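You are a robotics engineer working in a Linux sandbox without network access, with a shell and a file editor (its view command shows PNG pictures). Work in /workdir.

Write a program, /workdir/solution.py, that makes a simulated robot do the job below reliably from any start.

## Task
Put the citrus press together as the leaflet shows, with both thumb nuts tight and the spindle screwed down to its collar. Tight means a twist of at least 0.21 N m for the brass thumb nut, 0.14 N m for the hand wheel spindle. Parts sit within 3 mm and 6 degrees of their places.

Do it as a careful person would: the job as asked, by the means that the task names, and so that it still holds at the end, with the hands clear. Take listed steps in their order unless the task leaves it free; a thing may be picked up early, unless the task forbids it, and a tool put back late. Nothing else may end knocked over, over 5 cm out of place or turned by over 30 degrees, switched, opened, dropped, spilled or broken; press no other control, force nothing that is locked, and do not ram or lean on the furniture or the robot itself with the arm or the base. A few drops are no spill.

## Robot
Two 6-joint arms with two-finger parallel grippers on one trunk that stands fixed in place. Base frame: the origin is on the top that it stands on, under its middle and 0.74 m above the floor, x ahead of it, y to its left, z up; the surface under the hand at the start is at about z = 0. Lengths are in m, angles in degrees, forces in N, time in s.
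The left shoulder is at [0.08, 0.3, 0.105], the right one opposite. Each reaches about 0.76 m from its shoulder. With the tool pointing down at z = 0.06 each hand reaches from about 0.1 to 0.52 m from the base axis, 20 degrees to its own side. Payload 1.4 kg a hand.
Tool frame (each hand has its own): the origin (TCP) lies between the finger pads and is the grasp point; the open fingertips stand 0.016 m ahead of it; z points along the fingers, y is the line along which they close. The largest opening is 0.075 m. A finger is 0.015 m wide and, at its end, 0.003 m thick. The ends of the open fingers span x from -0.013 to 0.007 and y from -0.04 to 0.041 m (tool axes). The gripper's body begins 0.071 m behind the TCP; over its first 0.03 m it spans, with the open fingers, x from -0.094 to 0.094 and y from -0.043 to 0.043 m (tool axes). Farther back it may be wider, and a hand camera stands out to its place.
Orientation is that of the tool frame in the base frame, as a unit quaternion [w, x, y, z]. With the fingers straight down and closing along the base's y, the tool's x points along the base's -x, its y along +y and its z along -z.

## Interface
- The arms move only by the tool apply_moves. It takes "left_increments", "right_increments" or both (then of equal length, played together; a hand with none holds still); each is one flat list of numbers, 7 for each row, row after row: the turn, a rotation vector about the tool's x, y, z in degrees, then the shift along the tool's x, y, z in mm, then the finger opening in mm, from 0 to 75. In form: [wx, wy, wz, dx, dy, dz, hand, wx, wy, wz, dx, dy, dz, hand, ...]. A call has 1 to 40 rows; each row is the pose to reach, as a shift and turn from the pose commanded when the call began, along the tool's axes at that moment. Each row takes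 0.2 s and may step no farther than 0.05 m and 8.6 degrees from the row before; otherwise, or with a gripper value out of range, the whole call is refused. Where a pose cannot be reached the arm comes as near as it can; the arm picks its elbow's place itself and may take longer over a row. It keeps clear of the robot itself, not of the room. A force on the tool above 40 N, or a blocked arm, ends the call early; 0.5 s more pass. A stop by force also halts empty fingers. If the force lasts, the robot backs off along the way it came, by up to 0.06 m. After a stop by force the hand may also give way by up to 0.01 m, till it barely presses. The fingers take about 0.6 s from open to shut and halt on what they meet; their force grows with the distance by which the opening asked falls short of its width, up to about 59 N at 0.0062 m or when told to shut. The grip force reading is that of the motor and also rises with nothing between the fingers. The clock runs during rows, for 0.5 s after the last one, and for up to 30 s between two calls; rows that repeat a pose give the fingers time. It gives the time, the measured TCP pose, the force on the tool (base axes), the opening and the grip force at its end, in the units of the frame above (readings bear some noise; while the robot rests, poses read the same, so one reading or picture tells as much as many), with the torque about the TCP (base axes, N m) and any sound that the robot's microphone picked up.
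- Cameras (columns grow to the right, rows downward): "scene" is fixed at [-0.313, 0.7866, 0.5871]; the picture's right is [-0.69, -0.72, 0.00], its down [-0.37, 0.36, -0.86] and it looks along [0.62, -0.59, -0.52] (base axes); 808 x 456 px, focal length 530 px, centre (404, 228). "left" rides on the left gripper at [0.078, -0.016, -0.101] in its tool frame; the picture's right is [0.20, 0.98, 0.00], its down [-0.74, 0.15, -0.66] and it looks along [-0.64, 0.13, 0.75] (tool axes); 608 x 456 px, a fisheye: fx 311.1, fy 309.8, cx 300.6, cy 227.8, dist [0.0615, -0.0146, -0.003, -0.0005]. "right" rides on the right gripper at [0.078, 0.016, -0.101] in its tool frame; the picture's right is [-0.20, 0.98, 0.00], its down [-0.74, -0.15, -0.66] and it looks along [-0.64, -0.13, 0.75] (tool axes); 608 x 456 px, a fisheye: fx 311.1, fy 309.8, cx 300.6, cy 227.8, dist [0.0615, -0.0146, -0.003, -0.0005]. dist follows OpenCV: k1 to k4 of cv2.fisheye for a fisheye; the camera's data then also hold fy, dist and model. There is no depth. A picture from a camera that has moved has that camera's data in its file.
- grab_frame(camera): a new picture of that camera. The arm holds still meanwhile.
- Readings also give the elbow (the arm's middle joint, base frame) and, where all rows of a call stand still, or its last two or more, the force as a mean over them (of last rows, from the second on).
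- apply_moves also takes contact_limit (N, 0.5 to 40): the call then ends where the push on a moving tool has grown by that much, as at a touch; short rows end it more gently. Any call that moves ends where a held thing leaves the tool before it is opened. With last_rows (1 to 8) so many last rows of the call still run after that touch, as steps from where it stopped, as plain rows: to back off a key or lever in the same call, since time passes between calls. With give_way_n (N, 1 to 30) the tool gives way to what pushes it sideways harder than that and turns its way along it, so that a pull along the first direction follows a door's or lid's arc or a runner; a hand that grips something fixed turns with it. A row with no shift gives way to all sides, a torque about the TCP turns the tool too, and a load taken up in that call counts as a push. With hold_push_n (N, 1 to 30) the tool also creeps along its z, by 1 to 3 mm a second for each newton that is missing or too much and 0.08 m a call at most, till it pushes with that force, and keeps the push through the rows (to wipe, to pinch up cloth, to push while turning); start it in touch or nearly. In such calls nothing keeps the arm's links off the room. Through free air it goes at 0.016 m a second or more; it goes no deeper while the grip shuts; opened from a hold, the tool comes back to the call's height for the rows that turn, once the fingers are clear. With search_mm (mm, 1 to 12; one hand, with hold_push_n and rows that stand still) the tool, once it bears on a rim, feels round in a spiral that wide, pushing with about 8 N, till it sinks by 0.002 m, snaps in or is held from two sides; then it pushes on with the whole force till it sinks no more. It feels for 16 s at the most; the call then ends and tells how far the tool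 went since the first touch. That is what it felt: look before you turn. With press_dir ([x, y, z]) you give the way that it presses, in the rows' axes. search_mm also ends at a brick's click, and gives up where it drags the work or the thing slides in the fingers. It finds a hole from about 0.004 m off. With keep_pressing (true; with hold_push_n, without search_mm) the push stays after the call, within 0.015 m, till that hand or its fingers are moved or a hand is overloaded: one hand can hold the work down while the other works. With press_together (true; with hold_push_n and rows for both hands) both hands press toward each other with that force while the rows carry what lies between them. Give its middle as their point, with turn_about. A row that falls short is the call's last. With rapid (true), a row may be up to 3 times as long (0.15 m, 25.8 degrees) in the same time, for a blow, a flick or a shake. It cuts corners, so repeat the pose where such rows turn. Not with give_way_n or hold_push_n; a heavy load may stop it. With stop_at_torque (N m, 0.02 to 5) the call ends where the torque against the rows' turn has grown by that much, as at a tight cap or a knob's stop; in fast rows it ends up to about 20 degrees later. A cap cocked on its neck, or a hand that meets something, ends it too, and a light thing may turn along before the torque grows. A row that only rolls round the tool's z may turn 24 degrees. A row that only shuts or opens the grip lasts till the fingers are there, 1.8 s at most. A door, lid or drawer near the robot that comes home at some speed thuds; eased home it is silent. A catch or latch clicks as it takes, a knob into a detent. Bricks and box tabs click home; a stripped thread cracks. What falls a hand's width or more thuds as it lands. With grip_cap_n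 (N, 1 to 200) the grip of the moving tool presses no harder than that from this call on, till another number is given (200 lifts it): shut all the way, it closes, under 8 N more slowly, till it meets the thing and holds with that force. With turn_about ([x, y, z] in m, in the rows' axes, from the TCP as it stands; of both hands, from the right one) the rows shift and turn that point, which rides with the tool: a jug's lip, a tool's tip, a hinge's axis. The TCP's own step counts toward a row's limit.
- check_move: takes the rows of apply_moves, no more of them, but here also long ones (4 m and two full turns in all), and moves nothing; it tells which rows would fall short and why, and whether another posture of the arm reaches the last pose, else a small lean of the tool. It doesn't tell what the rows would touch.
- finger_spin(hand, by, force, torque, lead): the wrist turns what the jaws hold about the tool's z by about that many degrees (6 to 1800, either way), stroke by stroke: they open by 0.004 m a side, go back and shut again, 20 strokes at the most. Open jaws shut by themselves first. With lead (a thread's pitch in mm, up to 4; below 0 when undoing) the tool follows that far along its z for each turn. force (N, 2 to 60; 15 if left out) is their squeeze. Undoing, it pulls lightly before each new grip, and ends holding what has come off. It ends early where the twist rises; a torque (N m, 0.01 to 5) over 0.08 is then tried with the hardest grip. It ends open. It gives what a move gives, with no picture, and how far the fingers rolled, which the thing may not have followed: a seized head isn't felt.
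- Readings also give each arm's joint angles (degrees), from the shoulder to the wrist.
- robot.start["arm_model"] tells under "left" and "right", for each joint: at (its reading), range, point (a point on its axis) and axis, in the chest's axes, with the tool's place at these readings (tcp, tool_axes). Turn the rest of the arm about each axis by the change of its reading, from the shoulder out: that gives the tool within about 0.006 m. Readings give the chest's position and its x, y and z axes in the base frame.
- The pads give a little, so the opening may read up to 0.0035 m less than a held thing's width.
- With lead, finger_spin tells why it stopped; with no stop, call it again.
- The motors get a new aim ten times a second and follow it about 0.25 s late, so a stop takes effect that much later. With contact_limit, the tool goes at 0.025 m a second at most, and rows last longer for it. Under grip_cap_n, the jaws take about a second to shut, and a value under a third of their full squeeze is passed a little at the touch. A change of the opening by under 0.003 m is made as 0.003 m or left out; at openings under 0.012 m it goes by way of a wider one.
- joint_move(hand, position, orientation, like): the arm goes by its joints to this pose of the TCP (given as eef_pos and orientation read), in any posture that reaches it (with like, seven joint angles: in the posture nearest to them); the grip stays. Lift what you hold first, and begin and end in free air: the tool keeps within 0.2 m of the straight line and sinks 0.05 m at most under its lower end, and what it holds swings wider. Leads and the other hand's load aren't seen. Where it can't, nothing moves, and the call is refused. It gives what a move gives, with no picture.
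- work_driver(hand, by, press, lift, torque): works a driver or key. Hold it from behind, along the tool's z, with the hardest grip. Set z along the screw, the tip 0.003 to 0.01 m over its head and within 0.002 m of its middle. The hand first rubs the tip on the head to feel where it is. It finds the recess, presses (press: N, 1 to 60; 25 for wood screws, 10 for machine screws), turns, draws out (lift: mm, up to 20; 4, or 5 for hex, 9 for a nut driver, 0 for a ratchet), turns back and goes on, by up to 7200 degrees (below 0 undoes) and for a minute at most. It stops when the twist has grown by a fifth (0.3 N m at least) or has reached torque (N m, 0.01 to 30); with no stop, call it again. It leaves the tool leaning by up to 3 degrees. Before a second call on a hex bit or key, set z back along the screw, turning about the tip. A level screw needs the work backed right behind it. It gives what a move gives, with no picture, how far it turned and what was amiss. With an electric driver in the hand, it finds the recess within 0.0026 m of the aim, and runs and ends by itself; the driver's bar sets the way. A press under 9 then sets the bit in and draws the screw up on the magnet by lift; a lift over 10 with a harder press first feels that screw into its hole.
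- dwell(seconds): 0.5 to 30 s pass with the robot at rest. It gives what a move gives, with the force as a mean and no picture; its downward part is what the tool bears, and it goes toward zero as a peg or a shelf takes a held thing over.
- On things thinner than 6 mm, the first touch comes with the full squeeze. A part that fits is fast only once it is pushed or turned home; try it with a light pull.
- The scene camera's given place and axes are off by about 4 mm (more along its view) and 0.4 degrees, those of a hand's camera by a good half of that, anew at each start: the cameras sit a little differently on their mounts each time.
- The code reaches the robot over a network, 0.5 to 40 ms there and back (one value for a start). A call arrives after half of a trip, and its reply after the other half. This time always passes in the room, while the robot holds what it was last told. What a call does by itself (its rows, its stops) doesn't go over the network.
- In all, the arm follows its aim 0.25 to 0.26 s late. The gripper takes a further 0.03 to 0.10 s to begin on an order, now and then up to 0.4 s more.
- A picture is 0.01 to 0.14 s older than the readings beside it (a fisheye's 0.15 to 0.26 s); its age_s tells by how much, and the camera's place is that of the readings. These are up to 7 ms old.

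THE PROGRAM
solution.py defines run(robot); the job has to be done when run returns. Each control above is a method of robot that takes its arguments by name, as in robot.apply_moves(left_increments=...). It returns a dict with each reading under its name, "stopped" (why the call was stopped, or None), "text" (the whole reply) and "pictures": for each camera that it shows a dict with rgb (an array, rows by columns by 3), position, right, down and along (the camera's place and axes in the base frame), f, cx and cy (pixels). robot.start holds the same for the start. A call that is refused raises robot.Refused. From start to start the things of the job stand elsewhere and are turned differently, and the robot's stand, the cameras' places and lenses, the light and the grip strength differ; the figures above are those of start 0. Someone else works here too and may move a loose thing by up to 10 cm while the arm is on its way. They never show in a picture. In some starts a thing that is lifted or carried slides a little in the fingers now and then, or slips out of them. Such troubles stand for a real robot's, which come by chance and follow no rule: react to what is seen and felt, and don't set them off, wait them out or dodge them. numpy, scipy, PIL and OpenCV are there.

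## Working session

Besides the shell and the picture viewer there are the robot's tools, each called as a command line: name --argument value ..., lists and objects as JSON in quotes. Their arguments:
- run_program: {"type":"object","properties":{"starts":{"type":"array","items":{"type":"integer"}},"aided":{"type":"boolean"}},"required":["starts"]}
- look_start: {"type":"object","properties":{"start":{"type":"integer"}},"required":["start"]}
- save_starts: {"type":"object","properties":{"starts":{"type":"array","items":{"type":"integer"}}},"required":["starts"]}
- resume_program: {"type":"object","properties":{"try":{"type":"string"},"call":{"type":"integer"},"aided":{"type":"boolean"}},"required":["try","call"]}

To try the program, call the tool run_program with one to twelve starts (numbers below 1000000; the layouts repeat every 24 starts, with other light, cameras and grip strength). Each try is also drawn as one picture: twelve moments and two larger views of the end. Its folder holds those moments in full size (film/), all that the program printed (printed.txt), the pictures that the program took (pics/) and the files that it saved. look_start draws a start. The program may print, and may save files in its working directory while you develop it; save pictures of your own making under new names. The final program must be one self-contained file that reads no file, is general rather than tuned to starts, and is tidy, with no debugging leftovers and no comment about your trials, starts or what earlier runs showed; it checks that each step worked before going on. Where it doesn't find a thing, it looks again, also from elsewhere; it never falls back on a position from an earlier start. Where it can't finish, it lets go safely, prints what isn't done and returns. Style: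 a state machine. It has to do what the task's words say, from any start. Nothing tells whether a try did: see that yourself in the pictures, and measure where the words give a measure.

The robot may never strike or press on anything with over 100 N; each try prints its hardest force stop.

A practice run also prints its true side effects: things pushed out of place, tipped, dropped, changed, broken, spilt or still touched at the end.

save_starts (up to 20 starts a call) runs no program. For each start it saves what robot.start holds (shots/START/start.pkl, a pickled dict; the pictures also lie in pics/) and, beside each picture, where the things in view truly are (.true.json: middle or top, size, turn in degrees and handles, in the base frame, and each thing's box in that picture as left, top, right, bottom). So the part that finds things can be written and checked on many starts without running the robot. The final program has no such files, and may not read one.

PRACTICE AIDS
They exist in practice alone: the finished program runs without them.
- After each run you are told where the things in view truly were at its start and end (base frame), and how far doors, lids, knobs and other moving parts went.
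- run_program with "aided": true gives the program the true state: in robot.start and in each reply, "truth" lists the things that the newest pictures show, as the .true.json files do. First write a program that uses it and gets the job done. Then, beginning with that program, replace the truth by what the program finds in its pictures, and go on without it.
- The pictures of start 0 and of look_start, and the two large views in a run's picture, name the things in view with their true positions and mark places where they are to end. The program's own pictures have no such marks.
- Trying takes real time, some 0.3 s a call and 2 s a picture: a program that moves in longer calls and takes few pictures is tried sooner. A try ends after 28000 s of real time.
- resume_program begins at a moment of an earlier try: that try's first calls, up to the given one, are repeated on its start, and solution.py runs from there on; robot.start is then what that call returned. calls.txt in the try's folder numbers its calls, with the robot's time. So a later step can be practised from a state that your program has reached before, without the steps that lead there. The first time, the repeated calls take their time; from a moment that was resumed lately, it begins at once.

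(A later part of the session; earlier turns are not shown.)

```bash
cd /workdir && cat src/30_arm.py dev/hooks.py
```

```text
# ---------------------------------------------------------------------------------------------
# The arms: kinematics, calibration and bulk
# ---------------------------------------------------------------------------------------------
UPPER_ARM, FOREARM, FOREARM_RISE, WRIST_LINK = 264.0, 245.0, 60.0, 74.0
WRIST_TO_TOOL = turn(Y, 90) @ shift(44, 0, 166.3)
JOINT_AXES = (Z, Y, Y, Y, Z, X)
STIFFNESS = np.radians([80, 80, 80, 10, 10, 10])  # N m per degree
FRICTION = np.array([0.3, 0.6, 0.45, 0.65, 0.45, 0.35])  # degrees by which a moving joint trails
LINK_MASSES = ((1, 1.4, (0, 0, 132)), (2, 0.9, (147, 0, 91)), (3, 0.45, (74, 0, 50)), (4, 0.4, (0, 0, 0)),
               (5, 0.55, (70, 0, -8)))  # link, kg, centre

# What is calibrated for each arm, with its expected value and spread: each joint's zero, its sag
# per N m, its backlash, its passing error, and the twists of the arm's foot and of the camera.
ZERO, SAG, BACKLASH, PASSING, FOOT, MOUNT = (slice(i, i + 6) for i in range(0, 36, 6))
CALIBRATION, CALIBRATION_SPREAD = np.array([
    [(0, 0, 0, 0, 0, 0), (0.6, 0.7, 0.7, 2.8, 2.3, 2.8)],
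    [(0.08, 0.05, 0.03, 0.24, 0.10, 0.03), (0.04, 0.02, 0.02, 0.08, 0.05, 0.03)],
    [(0.09, 0.06, 0, 0.05, 0.17, 0.07), (0.04, 0.04, 0.01, 0.08, 0.04, 0.04)],
    [(0, 0, 0, 0, 0, 0), (0.08, 0.06, 0.06, 0.12, 0.12, 0.12)],
    [(0, -1, 0, 0, 0, -1.5), (0.3, 0.45, 0.2, 10, 5, 2.5)],
    [(0, 0, 0, 0, 0, 0), (0.25, 0.25, 0.25, 2, 2, 2)]]).transpose(1, 0, 2).reshape(2, -1)

OPEN = 75.0
FINGER_BALLS = np.array([(4.5, 1, 13.5, 2.5), (-5.5, 1, 13.5, 2.5), (1, 1, 4, 5), (-8, 1, 4, 5), (0, 4, -10, 7),
                         (-12, 4, -10, 7), (-23, 4, -12, 6), (-2, 9, -28, 10), (-20, 9, -28, 10), (-37, 8, -30, 9),
                         (-5, 12, -48, 13), (-28, 12, -48, 13), (-52, 12, -50, 13), (-76, 12, -58, 13),
                         (-5, 12, -66, 13)], float)
FINGER_SHAPE = Shape(
    Block([(x, y, 17) for x in (8.5, -9) for y in (-1, 4.5)] + [(x, y, -15) for x in (8.5, -40) for y in (-1, 8.5)]),
    Block([(x, y, -15) for x in (8.5, -40) for y in (-1, 8.5)]
          + [(x, y, z) for x in (8.5, -80) for y in (-1, 25.5) for z in (-55, -74)]))
PALM_SHAPE = Shape(box((-94, 9), (-48, 48), (-100, -63)))
LINK_BALLS = {3: [(74, 0, 65, 37), (39, 0, 45, 30), (0, 0, 0, 40)],
              2: [(x, 0, 60, 38) for x in (200, 160, 120, 80)] + [(30, 0, 40, 55), (0, 0, 0, 55)],
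              1: [(0, 0, z, 42) for z in (200, 150, 100, 50)]}


def link_poses(root, q):
    """Poses of the six links and of the tool, for joint angles q (... x 6)."""
    offsets = (shift(), shift(20), shift(z=UPPER_ARM) @ turn(Y, -90), shift(FOREARM, 0, FOREARM_RISE),
               shift(WRIST_LINK), shift())
    poses = [root]
    for joint, (offset, axis) in enumerate(zip(offsets, JOINT_AXES)):
        poses.append(poses[-1] @ offset @ turn(axis, q[..., joint]))
    return poses[1:] + [poses[-1] @ WRIST_TO_TOOL]


def joint_angles(root, tool):
    """The joint angles that give a tool pose (or each of an array); NaN where out of reach."""
    wrist = inverse(root) @ tool @ inverse(WRIST_TO_TOOL)
    swing = heading(wrist[..., :3, 3])
    wrist = turn(Z, -swing) @ wrist
    pitch = np.arctan2(-wrist[..., 2, 0], wrist[..., 0, 0])
    out = wrist[..., 0, 3] - 20 - WRIST_LINK * np.cos(pitch)
    up = wrist[..., 2, 3] + WRIST_LINK * np.sin(pitch)
    forearm = np.hypot(FOREARM, FOREARM_RISE)
    bend = (out ** 2 + up ** 2 - UPPER_ARM ** 2 - forearm ** 2) / (2 * UPPER_ARM * forearm)
    bend = np.arccos(np.where(np.abs(bend) <= 1, bend, np.nan))
    shoulder = np.arctan2(out, up) - np.arctan2(forearm * np.sin(bend), UPPER_ARM + forearm * np.cos(bend))
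    elbow = bend + np.arctan2(FOREARM_RISE, FOREARM)
    return np.degrees(np.stack([np.radians(swing), shoulder, elbow, pitch - shoulder - elbow + np.pi / 2,
                                np.arcsin(np.clip(wrist[..., 1, 0], -1, 1)),
                                np.arctan2(-wrist[..., 1, 2], wrist[..., 1, 1])], -1))


def joint_twists(links):
    """The twist in the base frame (6 x 6) that one degree of each joint gives."""
    return np.array([adjoint(link)[:, axis] for link, axis in zip(links, JOINT_AXES)]).T


def weight_torques(links):
    """The torque (N m) with which the arm's own weight loads each joint."""
    torques = np.zeros(links[0].shape[:-2] + (6,))
    for link, mass, centre in LINK_MASSES:
        centre = carry(links[link], [centre])[..., 0, :]
        for joint in range(1, link + 1):
            moment = np.cross(centre - links[joint][..., :3, 3], [0, 0, -0.00981 * mass])
            torques[..., joint] += (moment * links[joint][..., :3, JOINT_AXES[joint]]).sum(-1)
    return torques


def camera_pose(picture):
    axes = np.array([picture['right'], picture['down'], picture['along']]).T
    return pose_of(Rotation.from_matrix(axes).as_matrix(), 1000 * np.asarray(picture['position']))


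class Lens:
    """A hand camera's fisheye."""

    def __init__(self, picture):
        self.focal = np.array([picture['f'], picture['fy']])
        self.centre = np.array([picture['cx'], picture['cy']])
        self.distortion = np.r_[picture['dist'][::-1], 1]
        self.size = np.array(picture['rgb'].shape[1::-1])

    def pixels(self, points):
        """Where points, given in the camera's axes, show in the picture."""
        across = np.hypot(points[..., 0], points[..., 1]) + 1e-9
        angle = np.arctan2(across, points[..., 2])
        radius = angle * np.polyval(self.distortion, np.minimum(angle ** 2, 1.8))
        return points[..., :2] * (radius / across)[..., None] * self.focal + self.centre

    def covers(self, pixels):
        return ((pixels > 4) & (pixels < self.size - 5)).all(-1) & (length(pixels - self.centre) < 0.57 * self.size[0])


class Arm:
    """One arm: its readings, what it was told, and its true pose by the calibration so far.

    Joint angles named q are true ones; `read` and `aim` are as the robot reckons them.
    """

    def __init__(self, name, start, slot):
        self.name, self.side = name, 1 if name == 'left' else -1
        self.slot = slice(slot, slot + len(CALIBRATION))
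        self.calibration = CALIBRATION.copy()
        chest = pose_of(np.array(start['chest axes']).T, 1000 * np.array(start['chest position']))
        self.foot = chest @ shift(60, 300 * self.side, -105)
        self.drawn_root = self.foot @ shift(z=105)
        self.limits = np.array([(-135, 135), (-80, 110), (20, 172), (-88, 88), (-84, 84), (-118, 118)], float)
        self.take(start)
        self.aim, self.grip, self.load = self.read.copy(), OPEN, None
        self.leads = np.array([-FRICTION, FRICTION])  # how far ahead to aim a joint that goes down, or up
        self.lens = Lens(start['pictures'][name])
        self.drawn_mount = inverse(self.drawn_tool(self.read)) @ camera_pose(start['pictures'][name])
        camera = self.drawn_mount[:3, 3]
        self.hand_balls = np.array([(x, y, -82, 23) for x in (-14, -44, -74) for y in (-24, 24)]
                                   + [(-44, 0, z, 33) for z in (-115, -145, -175)]
                                   + [(x, camera[1] * x / 78, -120 + x / 7, 13) for x in (0, 25, 50)]
                                   + [(*(camera + [6, 0, -7]), 21)])

    def take(self, reply):
        """Take over the readings; the joint angles are refined by the finer reading of the TCP."""
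        angles = reply[self.name + '_joint angles']
        read = np.array([-self.side * angles[0], angles[1], angles[3], angles[4], self.side * (angles[5] - 90),
                         -self.side * angles[6]])
        links = link_poses(self.drawn_root, read)
        slopes = (adjoint(shift(*-links[-1][:3, 3])) @ joint_twists(links))[3:]
        missing = 1000 * np.array(reply[self.name + '_eef_pos']) - links[-1][:3, 3]
        self.read = read + slopes.T @ np.linalg.solve(slopes @ slopes.T + np.eye(3), missing)
        self.opening = 1000 * reply[self.name + '_opening']
        self.squeeze = reply[self.name + '_gripper_force']

    def drawn_tool(self, read):
        return link_poses(self.drawn_root, read)[-1]

    def error_terms(self, read, lag):
        """What each joint's zero, sag, backlash and passing error add to its reading."""
        torque = weight_torques(link_poses(self.drawn_root, read)) - STIFFNESS * lag
        return np.stack([np.ones_like(torque), torque, np.tanh(torque / 0.1), np.ones_like(torque)], -2)

    def joint_error(self, read, lag=0.0):
        return (self.error_terms(read, lag) * self.calibration[:FOOT.start].reshape(4, 6)).sum(-2)

    def reading_for(self, q):
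        return q - self.joint_error(q - self.calibration[ZERO])

    @property
    def q(self):
        return self.read + self.joint_error(self.read, self.aim - self.read)

    @property
    def root(self):
        return self.foot @ twisted(self.calibration[FOOT]) @ shift(z=105)

    @property
    def mount(self):
        return self.drawn_mount @ twisted(self.calibration[MOUNT])

    def tool(self, q=None):
        return link_poses(self.root, self.q if q is None else q)[-1]

    def solve(self, tool):
        return joint_angles(self.root, tool)

    def yielding(self, q):
        """By how many degrees the joints must be aimed ahead for the tool to push down with 1 N."""
        links = link_poses(self.root, q)
        return -np.degrees((adjoint(shift(*-links[-1][:3, 3])) @ joint_twists(links))[3 + Z]) / 1000 / STIFFNESS

    def leeway(self, q):
        """How many degrees the nearest joint is from its limit."""
        read = q - self.calibration[ZERO]
        room = np.minimum(np.minimum(read, q + 2) - self.limits[:, 0], self.limits[:, 1] - np.maximum(read, q - 2))
        out = 20 + UPPER_ARM * np.sin(np.radians(q[..., 1])) + FOREARM * np.sin(np.radians(q[..., 1] + q[..., 2]))
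        out += WRIST_LINK * np.sin(np.radians(q[..., 1:4].sum(-1))) - FOREARM_RISE * np.cos(np.radians(q[..., 1] + q[..., 2]))
        return np.nan_to_num(np.minimum(room.min(-1), (out - 50) / 4), nan=-90)

    def balls(self, q, opening, load=()):
        """Centres (n x k x 3) and radii of balls that fill a load, the hand and the arm, in this order."""
        links = link_poses(self.root, np.atleast_2d(q))
        finger = FINGER_BALLS + [0, opening / 2, 0, 0]
        sets = [(links[-1], np.vstack([np.reshape(load, (-1, 4)), finger, finger * [1, -1, 1, 1], self.hand_balls]))]
        sets += [(links[link], np.array(balls, float)) for link, balls in LINK_BALLS.items()]
        return (np.concatenate([carry(pose, balls[:, :3]) for pose, balls in sets], 1),
                np.concatenate([balls[:, 3] for _, balls in sets]))


def hand_shapes(tool, opening):
    """The palm and the fingers as (shape, pose) pairs."""
    return [(PALM_SHAPE, tool), (FINGER_SHAPE, tool @ shift(y=opening / 2)),
            (FINGER_SHAPE, tool @ shift(y=-opening / 2) @ np.diag([1.0, -1, 1, 1]))]




# ===== DEV HOOKS =====
import pickle, io, time, os, sys, zlib, traceback
np.set_printoptions(precision=2, linewidth=200, suppress=True)
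_G = globals()
def _named():
    out = {}
    for k, v in _G.items():
        if isinstance(v, (Kind, Shape)) or (isinstance(v, type) and v.__module__ == Kind.__module__): out[id(v)] = k
    return out
class _P(pickle.Pickler):
    def __init__(s, f): super().__init__(f); s.named = _named()
    def persistent_id(s, o):
        if isinstance(o, _Robot): return 'robot'
        if isinstance(o, type): return None
        return s.named.get(id(o))
    def reducer_override(s, o):
        if isinstance(o, type) and id(o) in s.named: return eval, (s.named[id(o)], _Glob())
        return NotImplemented
class _Glob: pass
def _dumps(o):
    f = io.BytesIO(); named = _named()
    class P(pickle.Pickler):
        def persistent_id(s, x):
            if isinstance(x, _Robot): return 'robot'
            return named.get(id(x))
        def reducer_override(s, x):
            if not isinstance(x, type) and id(type(x)) in named and hasattr(x, '__dict__') and not isinstance(x, BaseException):
                d = dict(x.__dict__)
                if isinstance(x, View): d['rgb'] = cv2.imencode('.png', x.rgb)[1] if _KEEP_RGB[0] else None
                if isinstance(x, Scene): d.pop('fixtures')
                return object.__new__, (type(x),), d
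            return NotImplemented
    P(f, 4).dump(o)
    return f.getvalue()
_KEEP_RGB = [True]
def _loads(b, robot=None):
    class U(pickle.Unpickler):
        def persistent_load(s, k): return robot if k == 'robot' else _G[k]
    return U(io.BytesIO(b)).load()
class _Robot:
    def __init__(s, r, calls=0): s.r = r; s.start = r.start; s.Refused = r.Refused; s.calls = calls; s.last = r.start; s.truth = r.start.get('truth'); s.t = r.start.get('time_s', 0)
    def __getattr__(s, n):
        def f(**k):
            s.calls += 1
            rep = getattr(s.r, n)(**k)
            if n != 'grab_frame': s.last = rep
            if rep.get('truth'): s.truth = rep['truth']
            s.t = rep.get('time_s', s.t)
            _log(('call', s.calls, n, k, {a: b for a, b in rep.items() if a not in ('pictures', 'text', 'truth')}, rep['text'] if rep.get('stopped') or 'sound' in str(list(rep)) else None))
            return rep
        return f
def _log(e):
    with open('log.pkl', 'ab') as f: pickle.dump(e, f)
def dbg(*a):
    with open('dbg.txt', 'a') as f: print(f'[{_R[0].calls} {_R[0].t:.0f}s]' if _R[0] else '', *a, file=f)
_R = [None]
_look = Rig.look
def _look_logged(self, arm):
    v = _look(self, arm); v.call = self.robot.calls
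    _KEEP_RGB[0] = True
    _log(('view', self.robot.calls, zlib.compress(_dumps((self.scene, v)), 1), self.robot.truth))
    return v
Rig.look = _look_logged
def _truth_errors(job):
    T = _R[0].truth or []
    names = {'press base': BASE, 'steel juice cup': CUP, 'yellow pulp sieve': SIEVE, 'funnel cradle': CRADLE, 'press funnel': FUNNEL, 'orange reamer cone': CONE, 'press dome': DOME, 'green yoke': YOKE, 'long black sleeve': SLEEVE, 'hand wheel spindle': SPINDLE, 'brass thumb nut': NUT, 'beech peg board': BOARD, 'leaflet': LEAFLET}
    e = job.errand
    if not e or e.thing.pose is None: return ''
    c = [np.array(t['centre']) * 1000 - carry(e.thing.world(), [e.thing.kind.shape.middle])[0] for t in T if names.get(t['name']) is e.thing.kind]
    b = [np.array(t['centre']) * 1000 - carry(job.scene.base.world(), [BASE.shape.middle])[0] for t in T if t['name'] == 'press base']
    if b: job._off = b[0]
    return (min(c, key=length) - getattr(job, '_off', 0)).round(1) if c else ''
def _enter(self, state):
    _KEEP_RGB[0] = state.__name__ in ('find_base', 'find_parts', 'search')
    views = self.lookout.views
    if not _KEEP_RGB[0]: self.lookout.views = []
    os.makedirs('snap', exist_ok=True) if False else None
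    _log(('state', _R[0].calls, state.__name__, zlib.compress(_dumps(self), 1)))
    self.lookout.views = views
    e = self.errand; t0 = time.process_time()
    dbg(state.__name__, *((e.thing.name, e.arm.name, 'tilt %.0f' % angle_between(e.hold.tool[:3, 2], -np.eye(3)[2]), 'w', e.hold.width, 'relay' * (e.spot is not None)) if e and state.__name__ == 'reach' else ()), 'cpu %.0f' % t0)
    if state.__name__ in STOP_AT: return None
    return state()
STOP_AT = []
Job.enter = _enter
_measure = Scene.measure
def _measure_logged(self, view, things=None):
    o = _measure(self, view, things)
    if sys._getframe(1).f_code.co_name not in ('try_out',):
        dbg('    see', getattr(view, 'call', ''), view.arm.name[0], ' '.join('%s:%.2f' % (t.name[:4], s.agreement) for t, s in o.items()))
    return o
Scene.measure = _measure_logged
_print = print
def print(*a, **k):
    _print(*a, **k)
    if 'file' not in k: dbg('PRINT', *a)
def tr(name, z=.1):
    return [(np.round(np.array(t['centre']) * 1000).astype(int).tolist(), t['yaw'], t['tilt']) for t in _R[0].truth or [] if name in t['name'] and t['centre'][2] > z]
RESUME = None
def run(robot):
    if RESUME:
        ent = []
        with open(f'/workdir/runs/{RESUME[0]}/log.pkl', 'rb') as f:
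            while True:
                try: e = pickle.load(f)
                except EOFError: break
                if e[0] == 'start': start = e[1]
                if e[0] == 'state' and e[1] == RESUME[1]: ent.append(e)
        e = ent[0] if len(RESUME) < 3 else ([x for x in ent if x[2] == RESUME[2]] or ent)[-1]
        robot = _R[0] = _Robot(robot, e[1]); _log(('start', start))
        job = _loads(zlib.decompress(e[3]), robot); job.scene.fixtures = Scene(start).fixtures
        for v in job.lookout.views: v.rgb = cv2.imdecode(v.rgb, 1)
        def same(h, kind): return next((x for x in kind.holds if np.allclose(x.tool, h.tool)), h)
        job.steps = STEPS[len(STEPS) - len(job.steps):] if job.steps else []
        state = getattr(job, RESUME[2] if len(RESUME) > 2 else e[2])
    else:
        robot = _R[0] = _Robot(robot); _log(('start', dict(robot.start)))
        job = Job(robot); state = job.get_up
    try: job.run(state)
    finally: job.lookout.views = []; _log(('state', robot.calls, 'end', zlib.compress(_dumps(job), 1))); _print('time', round(robot.t), 'cpu', round(time.process_time()), 'left', [s.kind.name for s in job.steps][:2])
```

```bash
cd /workdir && cat src/40_vision.py
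```

```text
# ---------------------------------------------------------------------------------------------
# Pictures
# ---------------------------------------------------------------------------------------------
# Each colour as a range of brightness, redness and blueness (logarithms, against the table's).
COLOURS = {
    'green': ((-1.4, 0.3), (-1.2, -0.13), (-0.32, 0.08)),
    'yellow': ((-0.5, 0.9), (0.06, 0.32), (-4, -0.55)),
    'brass': ((-1.0, 0.9), (0.1, 0.38), (-4, -0.4)),
    'orange': ((-1.0, 0.9), (0.36, 1.5), (-4, -0.18)),
    'beech': ((-0.6, 1.0), (0.1, 0.34), (-0.45, -0.09)),
    'black': ((-4, -0.33), (-0.1, 0.22), (-0.22, 0.15)),
    'steel': ((-1.2, 1.5), (-0.1, 0.14), (-0.14, 0.2)),
}


def sample(image, pixels):
    pixels = pixels.astype(np.float32)
    return cv2.remap(image, pixels[..., 0], pixels[..., 1], cv2.INTER_LINEAR)


class View:
    """A hand camera's picture, with the state of both arms; or, without one, a view that is being planned."""

    def __init__(self, arm, other, rgb=None, q=None):
        self.arm, self.lens, self.opening, self.rgb = arm, arm.lens, arm.opening, rgb
        self.read, self.lag = (arm.read, arm.aim - arm.read) if q is None else (arm.reading_for(q), 0.0)
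        self.other_hand = hand_shapes(other.tool(), other.opening)
        centres, radii = other.balls(other.q, other.opening)
        own_centres, _ = arm.balls(arm.q if q is None else q, arm.opening)
        bulk, links = slice(2 * len(FINGER_BALLS), None), slice(-sum(map(len, LINK_BALLS.values())), None)
        self.arm_balls = np.vstack([centres[0, bulk], own_centres[0, links]]), np.r_[radii[bulk], radii[links]]

    def camera(self):
        return self.arm.tool(self.read + self.arm.joint_error(self.read, self.lag)) @ self.arm.mount

    def screened(self, points):
        """Whether the robot itself is in the way of points given in the base frame."""
        camera = self.camera()
        eye, hidden = camera[:3, 3], behind_balls(camera[:3, 3], points, *self.arm_balls)
        for shape, pose in hand_shapes(camera @ inverse(self.arm.mount), self.opening) + self.other_hand:
            hidden |= shape.hides(carry(inverse(pose), [eye])[0], carry(inverse(pose), points))
        return hidden

    @lru_cache(5)
    def slopes(self):
        """The colour gradients along the columns and the rows, and the square of their noise."""
        image = cv2.GaussianBlur(np.sqrt(self.rgb.astype(np.float32) * 255), (0, 0), 0.8)
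        across, down = cv2.Sobel(image, -1, 1, 0) / 8, cv2.Sobel(image, -1, 0, 1) / 8
        return across, down, 3 * np.median((across[::4, ::4] ** 2 + down[::4, ::4] ** 2).sum(-1)) + 2

    @lru_cache(12)
    def grain(self, blur):
        """For each pixel the cosine and sine of twice the edge normal's angle, scaled by its clarity."""
        if blur:
            return cv2.GaussianBlur(self.grain(0), (0, 0), blur)
        across, down, noise = self.slopes()
        uu, vv, uv = (np.einsum('ijk,ijk->ij', a, b) for a, b in ((across, across), (down, down), (across, down)))
        return np.dstack([uu - vv, 2 * uv]) / (uu + vv + 3 * np.float32(noise))[..., None]

    def colours(self, table):
        """For each pixel a bit for each of the COLOURS that it has, given some pixels of the table."""
        red, green, blue = cv2.split(np.log(cv2.GaussianBlur(self.rgb.astype(np.float32), (0, 0), 1) + 4))
        tones = np.dstack([green, red - green, blue - green])
        tones -= np.median(tones[table[:, 1].astype(int), table[:, 0].astype(int)], 0)
        return sum(cv2.inRange(tones, *np.array(ranges).T) & 1 << bit for bit, ranges in enumerate(COLOURS.values()))


def behind_balls(eye, points, centres, radii):
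    ray, centres = points - eye, centres - eye
    nearest = np.clip(unit(ray) @ centres.T, 0, length(ray)[:, None])
    return (length(centres) ** 2 - 2 * nearest * (unit(ray) @ centres.T) + nearest ** 2 < radii ** 2).any(1)


def sight_worth(lens, camera, points):
    """How much a camera, or each of an array, can tell of points on the table: the nearer and steeper the more."""
    ray = camera[..., None, :3, 3] - points
    steepness = unit(ray)[..., Z]
    shown = lens.covers(lens.pixels(carry(inverse(camera), points))) & (steepness > 0.55)
    return shown * (steepness * 300 / np.maximum(length(ray), 300)) ** 2


class Outline:
    """Edge points of a thing in a picture, and how they move with a twist of the thing."""

    def __init__(self, view, relative, points, directions):
        self.view = view
        self.pixels = view.lens.pixels(carry(relative, points))
        moves = np.stack([view.lens.pixels(carry(relative, points + 0.01 * axis)) - self.pixels for axis in np.eye(3)], -1) * 100
        self.slopes = np.concatenate([np.radians(np.cross(points[:, None], moves)), moves], -1)
        tangents = unit(np.einsum('nij,nj->ni', moves, directions))
        self.normals = np.c_[-tangents[:, 1], tangents[:, 0]]
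        self.normal_slopes = np.einsum('ni,nij->nj', self.normals, self.slopes)

    def doubt(self, covariance):
        """By how many pixels the points may be off, given the covariance of the twist."""
        return np.sqrt(np.einsum('nij,jk,nik->n', self.slopes, covariance, self.slopes).mean())

    def search(self, covariance):
        """The likely twist that best lays the outline on the picture's edges, by an annealed random search."""
        some = RANDOM.permutation(len(self.pixels))[:150]
        root = np.linalg.cholesky(covariance + 1e-9 * np.eye(6))
        moves, (nx, ny) = self.slopes[some] @ root, self.normals[some].T
        doubled = np.c_[nx * nx - ny * ny, 2 * nx * ny]
        doubt, scale, best = self.doubt(covariance), 1.3, np.zeros((1, 6))
        count = int(np.clip(100 * doubt, 300, 2000))
        while doubt * scale > 0.7:
            trials = np.vstack([best, best[RANDOM.integers(len(best), size=count)] + scale * RANDOM.normal(size=(count, 6))])
            blur = 3 if doubt * scale > 8 else 1.5 if doubt * scale > 3 else 0.5
            grain = sample(self.view.grain(blur), self.pixels[some] + np.moveaxis(moves @ trials.T, 2, 0))
            score = (grain * doubled).sum(2).mean(1) - 0.002 * (trials ** 2).sum(1)
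            best = trials[np.argsort(-score)[:count // 40]]
            scale *= 0.55
        return root @ best[0]

    def find_edges(self, reach):
        """Look along each normal for edges that run the right way: their offsets and their clarity."""
        across, down, noise = self.view.slopes()
        offsets = np.arange(-reach, reach + 0.1, 0.5)
        pixels = self.pixels[:, None] + offsets[:, None] * self.normals[:, None]
        across, down = sample(across, pixels), sample(down, pixels)
        nx, ny = self.normals.T[:, :, None, None]
        normal, askew = length(across * nx + down * ny), length(down * nx - across * ny)[:, 1:-1]
        before, here, after = normal[:, :-2], normal[:, 1:-1], normal[:, 2:]
        peak = (here > before) & (here >= after)
        self.offsets = offsets[1:-1] + peak * 0.25 * (before - after) / np.minimum(before - 2 * here + after, -1e-6)
        self.clarity = peak * here ** 2 / (here ** 2 + 3 * askew ** 2 + 2 * noise)

    def match(self, twist, spread):
        """Match the points softly to the edges near them: the information on the twist and its pull."""
        likelihood = self.clarity * np.exp(-0.5 * ((self.offsets - (self.normal_slopes @ twist)[:, None]) / spread) ** 2)
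        total = likelihood.sum(1)
        weight = total / (total + 0.15) * np.minimum(self.clarity.max(1) + 0.1, 1) / max(spread, 0.7) ** 2
        offset = (likelihood * self.offsets).sum(1) / (total + 1e-12)
        self.agreement = likelihood.max(1)
        return self.normal_slopes.T * weight @ self.normal_slopes, self.normal_slopes.T @ (weight * offset)


class Overhead:
    """The evidence of several views, laid on a grid over the table at a number of heights."""

    CELL, COARSE, LEVEL, LEVELS = 3.0, 4, 6.0, 11

    def __init__(self, scene, views, low=(-220, -760), high=(900, 780)):
        self.low = np.array(low, float)
        columns, rows = np.ceil((np.array(high) - low) / self.CELL / self.COARSE).astype(int)
        self.size = (columns * self.COARSE, rows * self.COARSE)
        xy = np.stack(np.meshgrid(np.arange(columns), np.arange(rows)), -1)
        xy = self.low + self.CELL * (xy * self.COARSE + (self.COARSE - 1) / 2)
        self.views, self.layers = [], []
        self.grain = np.zeros((self.LEVELS, *self.size[::-1]), np.complex64)
        self.weight = np.full(self.size[::-1], 1e-3, np.float32)
        for view in views:
            camera = view.camera()
            points = np.stack([np.dstack([xy, np.full((rows, columns), z * self.LEVEL)]) for z in range(self.LEVELS)])
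            pixels = view.lens.pixels(carry(inverse(camera), points)).astype(np.float32)
            worth = sight_worth(view.lens, camera, points[2])
            shown = view.lens.covers(pixels[0]) & view.lens.covers(pixels[-1]) & (worth > 0)
            shown[shown] = ~scene.hidden(view, points[2][shown], scene.tall_things()) & ~view.screened(points[-2][shown])
            if not shown.any():
                continue
            weight = self.fine(shown * worth)
            place = pixels[2, ..., 0] + 1j * pixels[2, ..., 1]
            spin = np.exp(2j * np.angle(np.gradient(place, axis=1) + 1j * np.gradient(place, axis=0)))
            spin = weight * (self.fine(spin.real) + 1j * self.fine(spin.imag))
            for level in range(self.LEVELS):
                self.grain[level] += spin * sample(view.grain(1.5), self.fine(pixels[level])).view(np.complex64)[..., 0].conj()
            self.weight += weight
            self.views.append(view)
            self.layers.append((view.colours(pixels[0][shown]), pixels, weight.astype(np.float16)))
        self.grain /= self.weight + 0.05

    def fine(self, coarse):
        return cv2.resize(coarse.astype(np.float32), self.size)

    def colour(self, name, height):
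        level = int(np.clip(round(height / self.LEVEL), 0, self.LEVELS - 1))
        bit = list(COLOURS).index(name)
        share = sum(weight * sample(np.float32(colours >> bit & 1), self.fine(pixels[level]))
                    for colours, pixels, weight in self.layers)
        return share / (self.weight + 0.05)

    def straightest(self, frame):
        """Turn a frame by up to 16 degrees, so that its x axis runs along the long edges before and behind it."""
        rows, columns = np.nonzero(np.abs(self.grain[0]) > 0.05)
        xy, grain = self.low + self.CELL * np.c_[columns, rows] - frame[:2, 3], self.grain[0, rows, columns]
        frames, scores = frame @ turn(Z, np.arange(-16, 16.1, 0.5)), []
        for trial in frames:
            along_it = -(grain * np.exp(-2j * np.radians(heading(trial[:3, X])))).real
            lines, edges = np.histogram(xy @ trial[:2, Y], np.arange(-900, 300, 4), weights=along_it)
            lines = np.convolve(lines, [1, 2, 1], 'same')
            scores.append(lines[edges[1:] < -300].max() + lines[edges[1:] > 100].max())
        return frames[np.argmax(scores)]

    def candidates(self, kind, rest, free, count=4):
        """Poses at which the kind may lie in that way, with their scores, the best first."""
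        patch = carry(rest, [kind.patch])[0]
        rest = shift(-patch[0], -patch[1]) @ rest
        points, directions = kind.shape.outline(carry(inverse(rest), [(0, 0, 1000)])[0], max(3, kind.shape.size / 12))
        points, directions = carry(rest, points), directions @ rest[:3, :3].T
        keep = np.flatnonzero((points[:, 2] < self.LEVELS * self.LEVEL - 3) & (np.abs(directions[:, 2]) < 0.9))
        keep = RANDOM.permutation(keep)[:140]
        levels = np.round(points[keep, 2] / self.LEVEL).astype(int).clip(0)
        places, normals = points[keep, :2] @ [1, 1j], -np.exp(-2j * np.radians(heading(directions[keep])))
        share = cv2.blur(self.colour(kind.colour, patch[2]), (7, 7))
        if kind.colour == 'steel':  # the table is as grey as steel, but has no edges
            share = (cv2.blur(share, (13, 13)) - 0.35) * (cv2.blur(np.abs(self.grain[3]), (25, 25)) > 0.025)
        rows, columns = np.nonzero(share > 0.2)
        xy = self.low + self.CELL * np.c_[columns, rows]
        keep = free(xy)
        rows, columns, xy = rows[keep], columns[keep], xy[keep]
        period = kind.period if rest[2, 2] ** 2 > 0.99 else 360
        yaws = np.arange(0, max(period, 1), np.clip(350 / kind.shape.size, 2, 8))
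        scores = np.zeros((len(yaws), len(xy)), np.float32)
        margin = int(np.abs(places).max() / self.CELL) + 2
        grain = np.pad(self.grain, ((0, 0), (margin, margin), (margin, margin)))
        cells = (rows + margin) * grain.shape[2] + columns + margin
        for score, spin in zip(scores, np.exp(1j * np.radians(yaws))):
            moved = np.round(places * spin / self.CELL)
            for offset, normal in zip((levels * grain.shape[1] + moved.imag) * grain.shape[2] + moved.real, normals / spin ** 2):
                score += (grain.take(cells + int(offset)) * np.complex64(normal)).real
        best = scores.max(0) / len(places) * np.minimum(share[rows, columns] / 0.5, 1)
        found = []
        while len(found) < count and len(xy) and best.max() > 0.05:
            cell = best.argmax()
            found.append((best[cell], shift(*xy[cell]) @ turn(Z, yaws[scores[:, cell].argmax()]) @ rest))
            best[length(xy - xy[cell]) < max(15, kind.shape.size / 4)] = 0
        return found
```

```bash
cd /workdir && cat src/50_scene.py
```

```text
# ---------------------------------------------------------------------------------------------
# The scene: where everything is, and how well that is known
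# ---------------------------------------------------------------------------------------------
@dataclass(eq=False)
class Thing:
    """A part. Its pose is relative to its holder: the table (None), an arm's tool or another thing."""
    kind: Kind
    slot: slice
    pose: np.ndarray = None
    holder: object = None
    fitted: bool = False  # it has its place in the press
    dropped: bool = False  # it may lie any way up
    agreement: float = 0.0  # how well its outline met the picture when it was last found

    @property
    def name(self):
        return self.kind.name

    def world(self):
        if self.holder is None:
            return self.pose
        return (self.holder.tool() if isinstance(self.holder, Arm) else self.holder.world()) @ self.pose


@dataclass
class Sighting:
    """What one picture says on the twist of a thing against the camera."""
    twist: np.ndarray
    information: np.ndarray
    pull: np.ndarray
    agreement: float
    count: int


FEW_POINTS = 14
SILL = 90.0  # a sill or the like may stand out of the wall by nearly this much


class Scene:
    def __init__(self, start):
        size = len(CALIBRATION)
        self.arms = [Arm('left', start, 0), Arm('right', start, size)]
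        kinds = (BASE, LEAFLET, BOARD, YOKE, SIEVE, CONE, NUT, NUT, SLEEVE, SLEEVE, SPINDLE, CRADLE, FUNNEL, CUP, DOME)
        self.things = [Thing(kind, slice(2 * size + 6 * i, 2 * size + 6 * i + 6)) for i, kind in enumerate(kinds)]
        self.base = self.things[0]
        self.covariance = np.diag(np.r_[CALIBRATION_SPREAD, CALIBRATION_SPREAD, np.zeros(6 * len(kinds))] ** 2)
        self.last_read = {arm: arm.read for arm in self.arms}
        chest = 1000 * np.array(start['chest position'])
        foot = Shape(Lathe([(0, 0), (58, 0), (58, 8), (48, 8), (48, 150), (0, 150)]), box((-37, 37), (-101, 101), (0, 12)))
        mast = Shape(Lathe([(0, 0), (56, 0), (56, 110), (0, 110)]),
                     Block([(x + lean, y, z) for x in (-35, 35) for y in (-35, 35) for lean, z in ((0, 100), (-160, 700))]))
        self.fixtures = [(foot, arm.foot) for arm in self.arms] + [(mast, shift(*chest[:2]))]
        # Until the wall is found, it may stand anywhere beyond the room that the arms take up at the start.
        normals = turn(Z, np.arange(0, 360, 15))[:, :3, X]
        taken = [(normals @ centres[0].T + radii).max(1) for centres, radii in (arm.balls(arm.q, OPEN) for arm in self.arms)]
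        taken += [normals @ arm.foot[:3, 3] + 255 for arm in self.arms]
        self.walls, self.wall_found = np.c_[normals, np.max(taken, 0) + SILL], False

    def other(self, arm):
        return self.arms[arm is self.arms[0]]

    def all(self, kind):
        return [thing for thing in self.things if thing.kind is kind]

    def known(self):
        return [thing for thing in self.things if thing.pose is not None]

    def tall_things(self):
        return [thing for thing in self.known() if thing.kind is LEAFLET]

    # --- the filter ---

    def arm_slopes(self, arm, read, lag, camera=False):
        """How the tool or the camera moves (as a twist in the base frame) with the filter's state."""
        links = link_poses(arm.root, read + arm.joint_error(read, lag))
        slopes = np.zeros((6, len(self.covariance)))
        slopes[:, arm.slot] = np.hstack([joint_twists(links) * term for term in arm.error_terms(read, lag)]
                                        + [adjoint(arm.root @ shift(z=-105)), adjoint(links[-1] @ arm.mount) * camera])
        return slopes

    def slopes(self, thing):
        """The same for a thing, or for whatever may hold one."""
        if thing is None:
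            return np.zeros((6, len(self.covariance)))
        if isinstance(thing, Arm):
            return self.arm_slopes(thing, thing.read, thing.aim - thing.read)
        slopes = self.slopes(thing.holder)
        slopes[:, thing.slot] = adjoint(thing.world())
        return slopes

    def moved(self, arm, read):
        """The passing errors of an arm's joints are forgotten as the joints move."""
        change = np.abs(read - self.last_read[arm])
        self.last_read[arm] = read
        kept = np.exp(-change / 12 - 0.15 * np.tanh(change / 0.3))
        cells = np.arange(arm.slot.start, arm.slot.stop)[PASSING]
        arm.calibration[PASSING] *= kept
        self.covariance[cells] *= kept[:, None]
        self.covariance[:, cells] *= kept
        self.covariance[cells, cells] += (1 - kept ** 2) * CALIBRATION_SPREAD[PASSING] ** 2

    def put(self, thing, world, holder, spread, frame=None):
        """Take a thing to be at a pose from now on, forgetting what was known before."""
        thing.holder, thing.pose = holder, shift()
        thing.pose = inverse(thing.world()) @ world
        self.covariance[thing.slot] = self.covariance[:, thing.slot] = 0
        self.loosen(thing, spread, frame)

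    def loosen(self, thing, spread, frame=None):
        """Allow for a twist of that spread, in the given frame or else upright at the thing's middle."""
        world = thing.world()
        if frame is None:
            frame = shift(*carry(world, [thing.kind.shape.middle * [1, 1, 0.3]])[0])
        root = adjoint(inverse(world) @ frame) * spread
        self.covariance[thing.slot, thing.slot] += root @ root.T

    def doubt(self, thing, point, against):
        """Covariance (3 x 3, base frame) of a point of a thing against another thing or a tool."""
        lever = adjoint(shift(*-carry(thing.world(), [point])[0]))[3:]
        slopes = lever @ (self.slopes(thing) - self.slopes(against))
        return slopes @ self.covariance @ slopes.T

    def relative_slopes(self, view, thing):
        return adjoint(inverse(thing.world())) @ (self.slopes(thing) - self.arm_slopes(view.arm, view.read, view.lag, True))

    def absorb(self, slopes, information, pull):
        """The Kalman update for a measurement in information form."""
        shared = self.covariance @ slopes.T
        gain = shared @ np.linalg.inv(np.eye(len(pull)) + information @ slopes @ shared)
        change = gain @ pull
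        self.covariance -= gain @ information @ shared.T
        self.covariance = (self.covariance + self.covariance.T) / 2
        for arm in self.arms:
            arm.calibration += change[arm.slot]
        for thing in self.known():
            thing.pose = thing.pose @ twisted(change[thing.slot])

    # --- fitting outlines ---

    def hidden(self, view, points, things):
        eye, hidden = view.camera()[:3, 3], view.screened(points)
        for shape, pose in self.fixtures + [(thing.kind.shape, thing.world()) for thing in things]:
            hidden |= shape.hides(carry(inverse(pose), [eye])[0], carry(inverse(pose), points))
        return hidden

    def visible_edges(self, view, thing, world):
        """The edge points (in its own axes) that a thing at that pose would show in the view."""
        shape, relative = thing.kind.shape, inverse(view.camera()) @ world
        middle = carry(relative, [shape.middle])[0]
        if angle_between(middle, np.eye(3)[Z]) > 60 + np.degrees(shape.size / length(middle)) or length(middle) > 800:
            return np.zeros((2, 0, 3))
        eye = inverse(relative)[:3, 3]
        points, directions = shape.edges(eye, np.clip(length(middle) / 75, max(1.5, shape.size / 45), 12))
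        shown = view.lens.covers(view.lens.pixels(carry(relative, points))) & (length(np.cross(unit(points - eye), directions)) > 0.25)
        shown[shown] = ~shape.hides(eye, points[shown])
        others = [other for other in self.known() if other is not thing]
        shown[shown] = ~self.hidden(view, carry(world, points[shown]), others)
        return points[shown], directions[shown]

    def sight(self, view, thing):
        """Fit a thing's outline to a picture, within what is known of its pose. None if too little shows."""
        world = thing.world()
        relative = inverse(view.camera()) @ world
        points, directions = self.visible_edges(view, thing, world)
        if len(points) < FEW_POINTS:
            return None
        slopes = self.relative_slopes(view, thing)
        prior = slopes @ self.covariance @ slopes.T + 1e-6 * np.eye(6)
        outline, twist = Outline(view, relative, points, directions), np.zeros(6)
        doubt = outline.doubt(prior)
        if doubt > 1.5:
            twist = outline.search(prior)
        for spreads in ((2.5, 2, 1.5), (1.5, 1.2, 1), (1, 0.8, 0.7, 0.7))[0 if doubt > 8 else 1 if doubt > 1.5 else 2:]:
            if twist.any():
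                points, directions = self.visible_edges(view, thing, world @ twisted(twist))
                if len(points) < FEW_POINTS:
                    return None
                outline = Outline(view, relative @ twisted(twist), points, directions)
            outline.find_edges(round(2 * spreads[0]) + 2)
            start = twist
            for spread in spreads:
                information, pull = outline.match(twist - start, spread)
                pull = pull + information @ start
                twist = np.linalg.solve(information + np.linalg.inv(prior), pull)
        # The edges of one picture err together: by a shift, by their scale and by a slight turn.
        eye, middle = inverse(relative)[:3, 3], points.mean(0)
        pixel = length(middle - eye) / view.lens.focal[0]
        share = pixel / np.sqrt((length(points - middle) ** 2).mean())
        facing = Rotation.align_vectors([middle - eye], [[0, 0, 1]])[0].as_matrix()
        common = adjoint(pose_of(facing, middle)) * [15 * share, 15 * share, 6 * share, 0.15 * pixel, 0.15 * pixel,
                                                     0.25 * share * length(middle - eye)]
        weaken = np.linalg.inv(np.eye(6) + information @ common @ common.T)
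        return Sighting(twist, weaken @ information, weaken @ pull, outline.agreement.mean(), len(points))

    def measure(self, view, things=None):
        """Update the scene from a picture. Returns the sighting of each thing that should show in it."""
        self.moved(view.arm, view.read)
        sightings = {}
        for thing in self.known() if things is None else things:
            sighting = self.sight(view, thing)
            if sighting:
                sightings[thing] = sighting
                if sighting.agreement > thing.kind.agreement and thing.kind is not LEAFLET:
                    self.absorb(self.relative_slopes(view, thing), sighting.information, sighting.pull)
        self.moved(view.arm, view.arm.read)
        return sightings

    def refit(self, view, thing, spread, frame=None):
        """Measure a thing that may have shifted by a little, or else by up to about that spread.

        Returns whether it was found, or None if too little of it shows.
        """
        before, fits = self.state(), []
        for share in (0.1, 0.4, 1):
            self.loosen(thing, share * np.asarray(spread), frame)
            sighting = self.measure(view, [thing]).get(thing)
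            if sighting:
                fits.append((sighting.agreement - 0.06 * share, self.state()))
            self.restore(before)
            if not sighting or sighting.agreement > max(0.45, thing.agreement - 0.05):
                break
        if not fits:
            return None
        agreement, state = max(fits, key=lambda fit: fit[0])
        if agreement < thing.kind.agreement:
            return False
        self.restore(state)
        thing.agreement = agreement
        return True

    # --- finding things ---

    def state(self):
        return (self.covariance.copy(), dict(self.last_read), [arm.calibration.copy() for arm in self.arms],
                [(thing.pose, thing.holder) for thing in self.things])

    def restore(self, state):
        covariance, last_read, calibrations, poses = state
        self.covariance, self.last_read = covariance.copy(), dict(last_read)
        for arm, calibration in zip(self.arms, calibrations):
            arm.calibration = calibration.copy()
        for thing, (pose, holder) in zip(self.things, poses):
            thing.pose, thing.holder = pose, holder

    def best_views(self, views, thing, count):
        """The views that show the most of a thing from the nearest."""
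        world, worth = thing.world(), []
        for view in views:
            points, _ = self.visible_edges(view, thing, world)
            worth.append(len(points) / length(view.camera()[:3, 3] - world[:3, 3]) * (len(points) >= FEW_POINTS))
        return [views[i] for i in np.argsort(worth)[::-1][:count] if worth[i]]

    def try_out(self, thing, guesses, views, holder=None):
        """Fit a thing to several views from each guess (merit, pose, spread). Keep the best, if it is good."""
        before, best, best_score = self.state(), None, thing.kind.agreement
        for merit, pose, spread in guesses:
            self.put(thing, pose, holder, spread)
            chosen = self.best_views(views, thing, 4)
            for view in chosen[:2]:
                self.measure(view, [thing])
            scores = [sighting.agreement for view in chosen[::-1] for sighting in self.measure(view, [thing]).values()]
            score = np.sum(scores) / (len(scores) + 0.3) + 0.5 * (merit - 0.2)
            if score > best_score:
                best, best_score = self.state(), score
            self.restore(before)
        if best:
            self.restore(best)
            thing.agreement = best_score
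        return best is not None

    def free(self, xy):
        """Whether the middle of a further thing could be at these places on the table."""
        points = np.c_[xy, np.full(len(xy), 10)]
        taken = (points @ self.walls[:, :3].T > self.walls[:, 3] - 25).any(1) & self.wall_found
        taken |= np.min([length(points - arm.foot[:3, 3]) for arm in self.arms], 0) > 800
        for shape, pose in self.fixtures + [(thing.kind.shape, thing.world()) for thing in self.known()]:
            inside = carry(inverse(pose), points)
            taken |= ((inside > shape.low - [10, 10, 0]) & (inside < shape.high + 10)).all(1) & (shape.gap(inside) < 25)
        return ~taken

    def detect(self, thing, overhead):
        """Look for a thing on the table where nothing else is. Returns whether it was found."""
        thing.pose, thing.holder, guesses = None, None, []
        for rest in thing.kind.rests[:None if thing.dropped else 1]:
            spread = [0.02, 0.02, 3 if thing.kind.period else 0.02, 3, 3, 0.1] if rest[Z, Z] > 0.99 else [0.7, 0.7, 4, 3, 3, 0.4]
            guesses += [(merit, pose, spread) for merit, pose in overhead.candidates(thing.kind, rest, self.free)]
        guesses.sort(key=lambda guess: -guess[0])
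        guesses = [guess for guess in guesses[:4] if guess[0] > 0.6 * guesses[0][0]]
        return self.try_out(thing, guesses, overhead.views)

    def detect_base(self, views):
        """Find the base in a single picture, as the arms' pictures do not agree before it has calibrated them."""
        guesses = [(*guess, view) for view in views
                   for guess in Overhead(self, [view]).candidates(BASE, shift(), self.free, 1)]
        before = self.state()
        for _, pose, view in sorted(guesses, key=lambda guess: -guess[0])[:3]:
            self.put(self.base, pose, None, [0.02, 0.02, 20, 100, 100, 0.1])
            ray = unit(carry(inverse(pose), [view.camera()[:3, 3]])[0])
            information = np.diag([0, 0, 1, 1, 1, 1]) / 25 - np.outer(np.r_[0, 0, 0, ray], np.r_[0, 0, 0, ray]) / 25
            self.absorb(self.relative_slopes(view, self.base), information, np.zeros(6))
            sighting = self.measure(view).get(self.base)
            if sighting and sighting.agreement > BASE.agreement + 0.1:
                self.calibrate([other for other in views if other is not view])
                return True
            self.restore(before)
        return False

    def detect_wall(self, overhead):
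        """The wall stands behind the leaflet, and along the table's edges."""
        leaflet, = self.all(LEAFLET)
        if not self.detect(leaflet, overhead):
            return False
        wall = overhead.straightest(leaflet.pose) @ shift(y=LEAFLET.shape.high[Y] + 10)
        self.walls, self.wall_found = np.array([[*wall[:3, Y], wall[:3, Y] @ wall[:3, 3]]]), True
        return True

    def calibrate(self, views):
        """Measure the base in the views, in each turn taking the one that leaves the least room for a mistake."""
        edges = {view: self.visible_edges(view, self.base, self.base.world()) for view in views}
        views = [view for view in views if len(edges[view][0]) > 5 * FEW_POINTS]

        def risk(view):
            slopes = self.relative_slopes(view, self.base)
            outline = Outline(view, inverse(view.camera()) @ self.base.world(), *edges[view])
            return (outline.doubt(slopes @ self.covariance @ slopes.T) + 2) / len(outline.pixels)

        while views:
            view = min(views, key=risk)
            views.remove(view)
            self.measure(view, [self.base])
```

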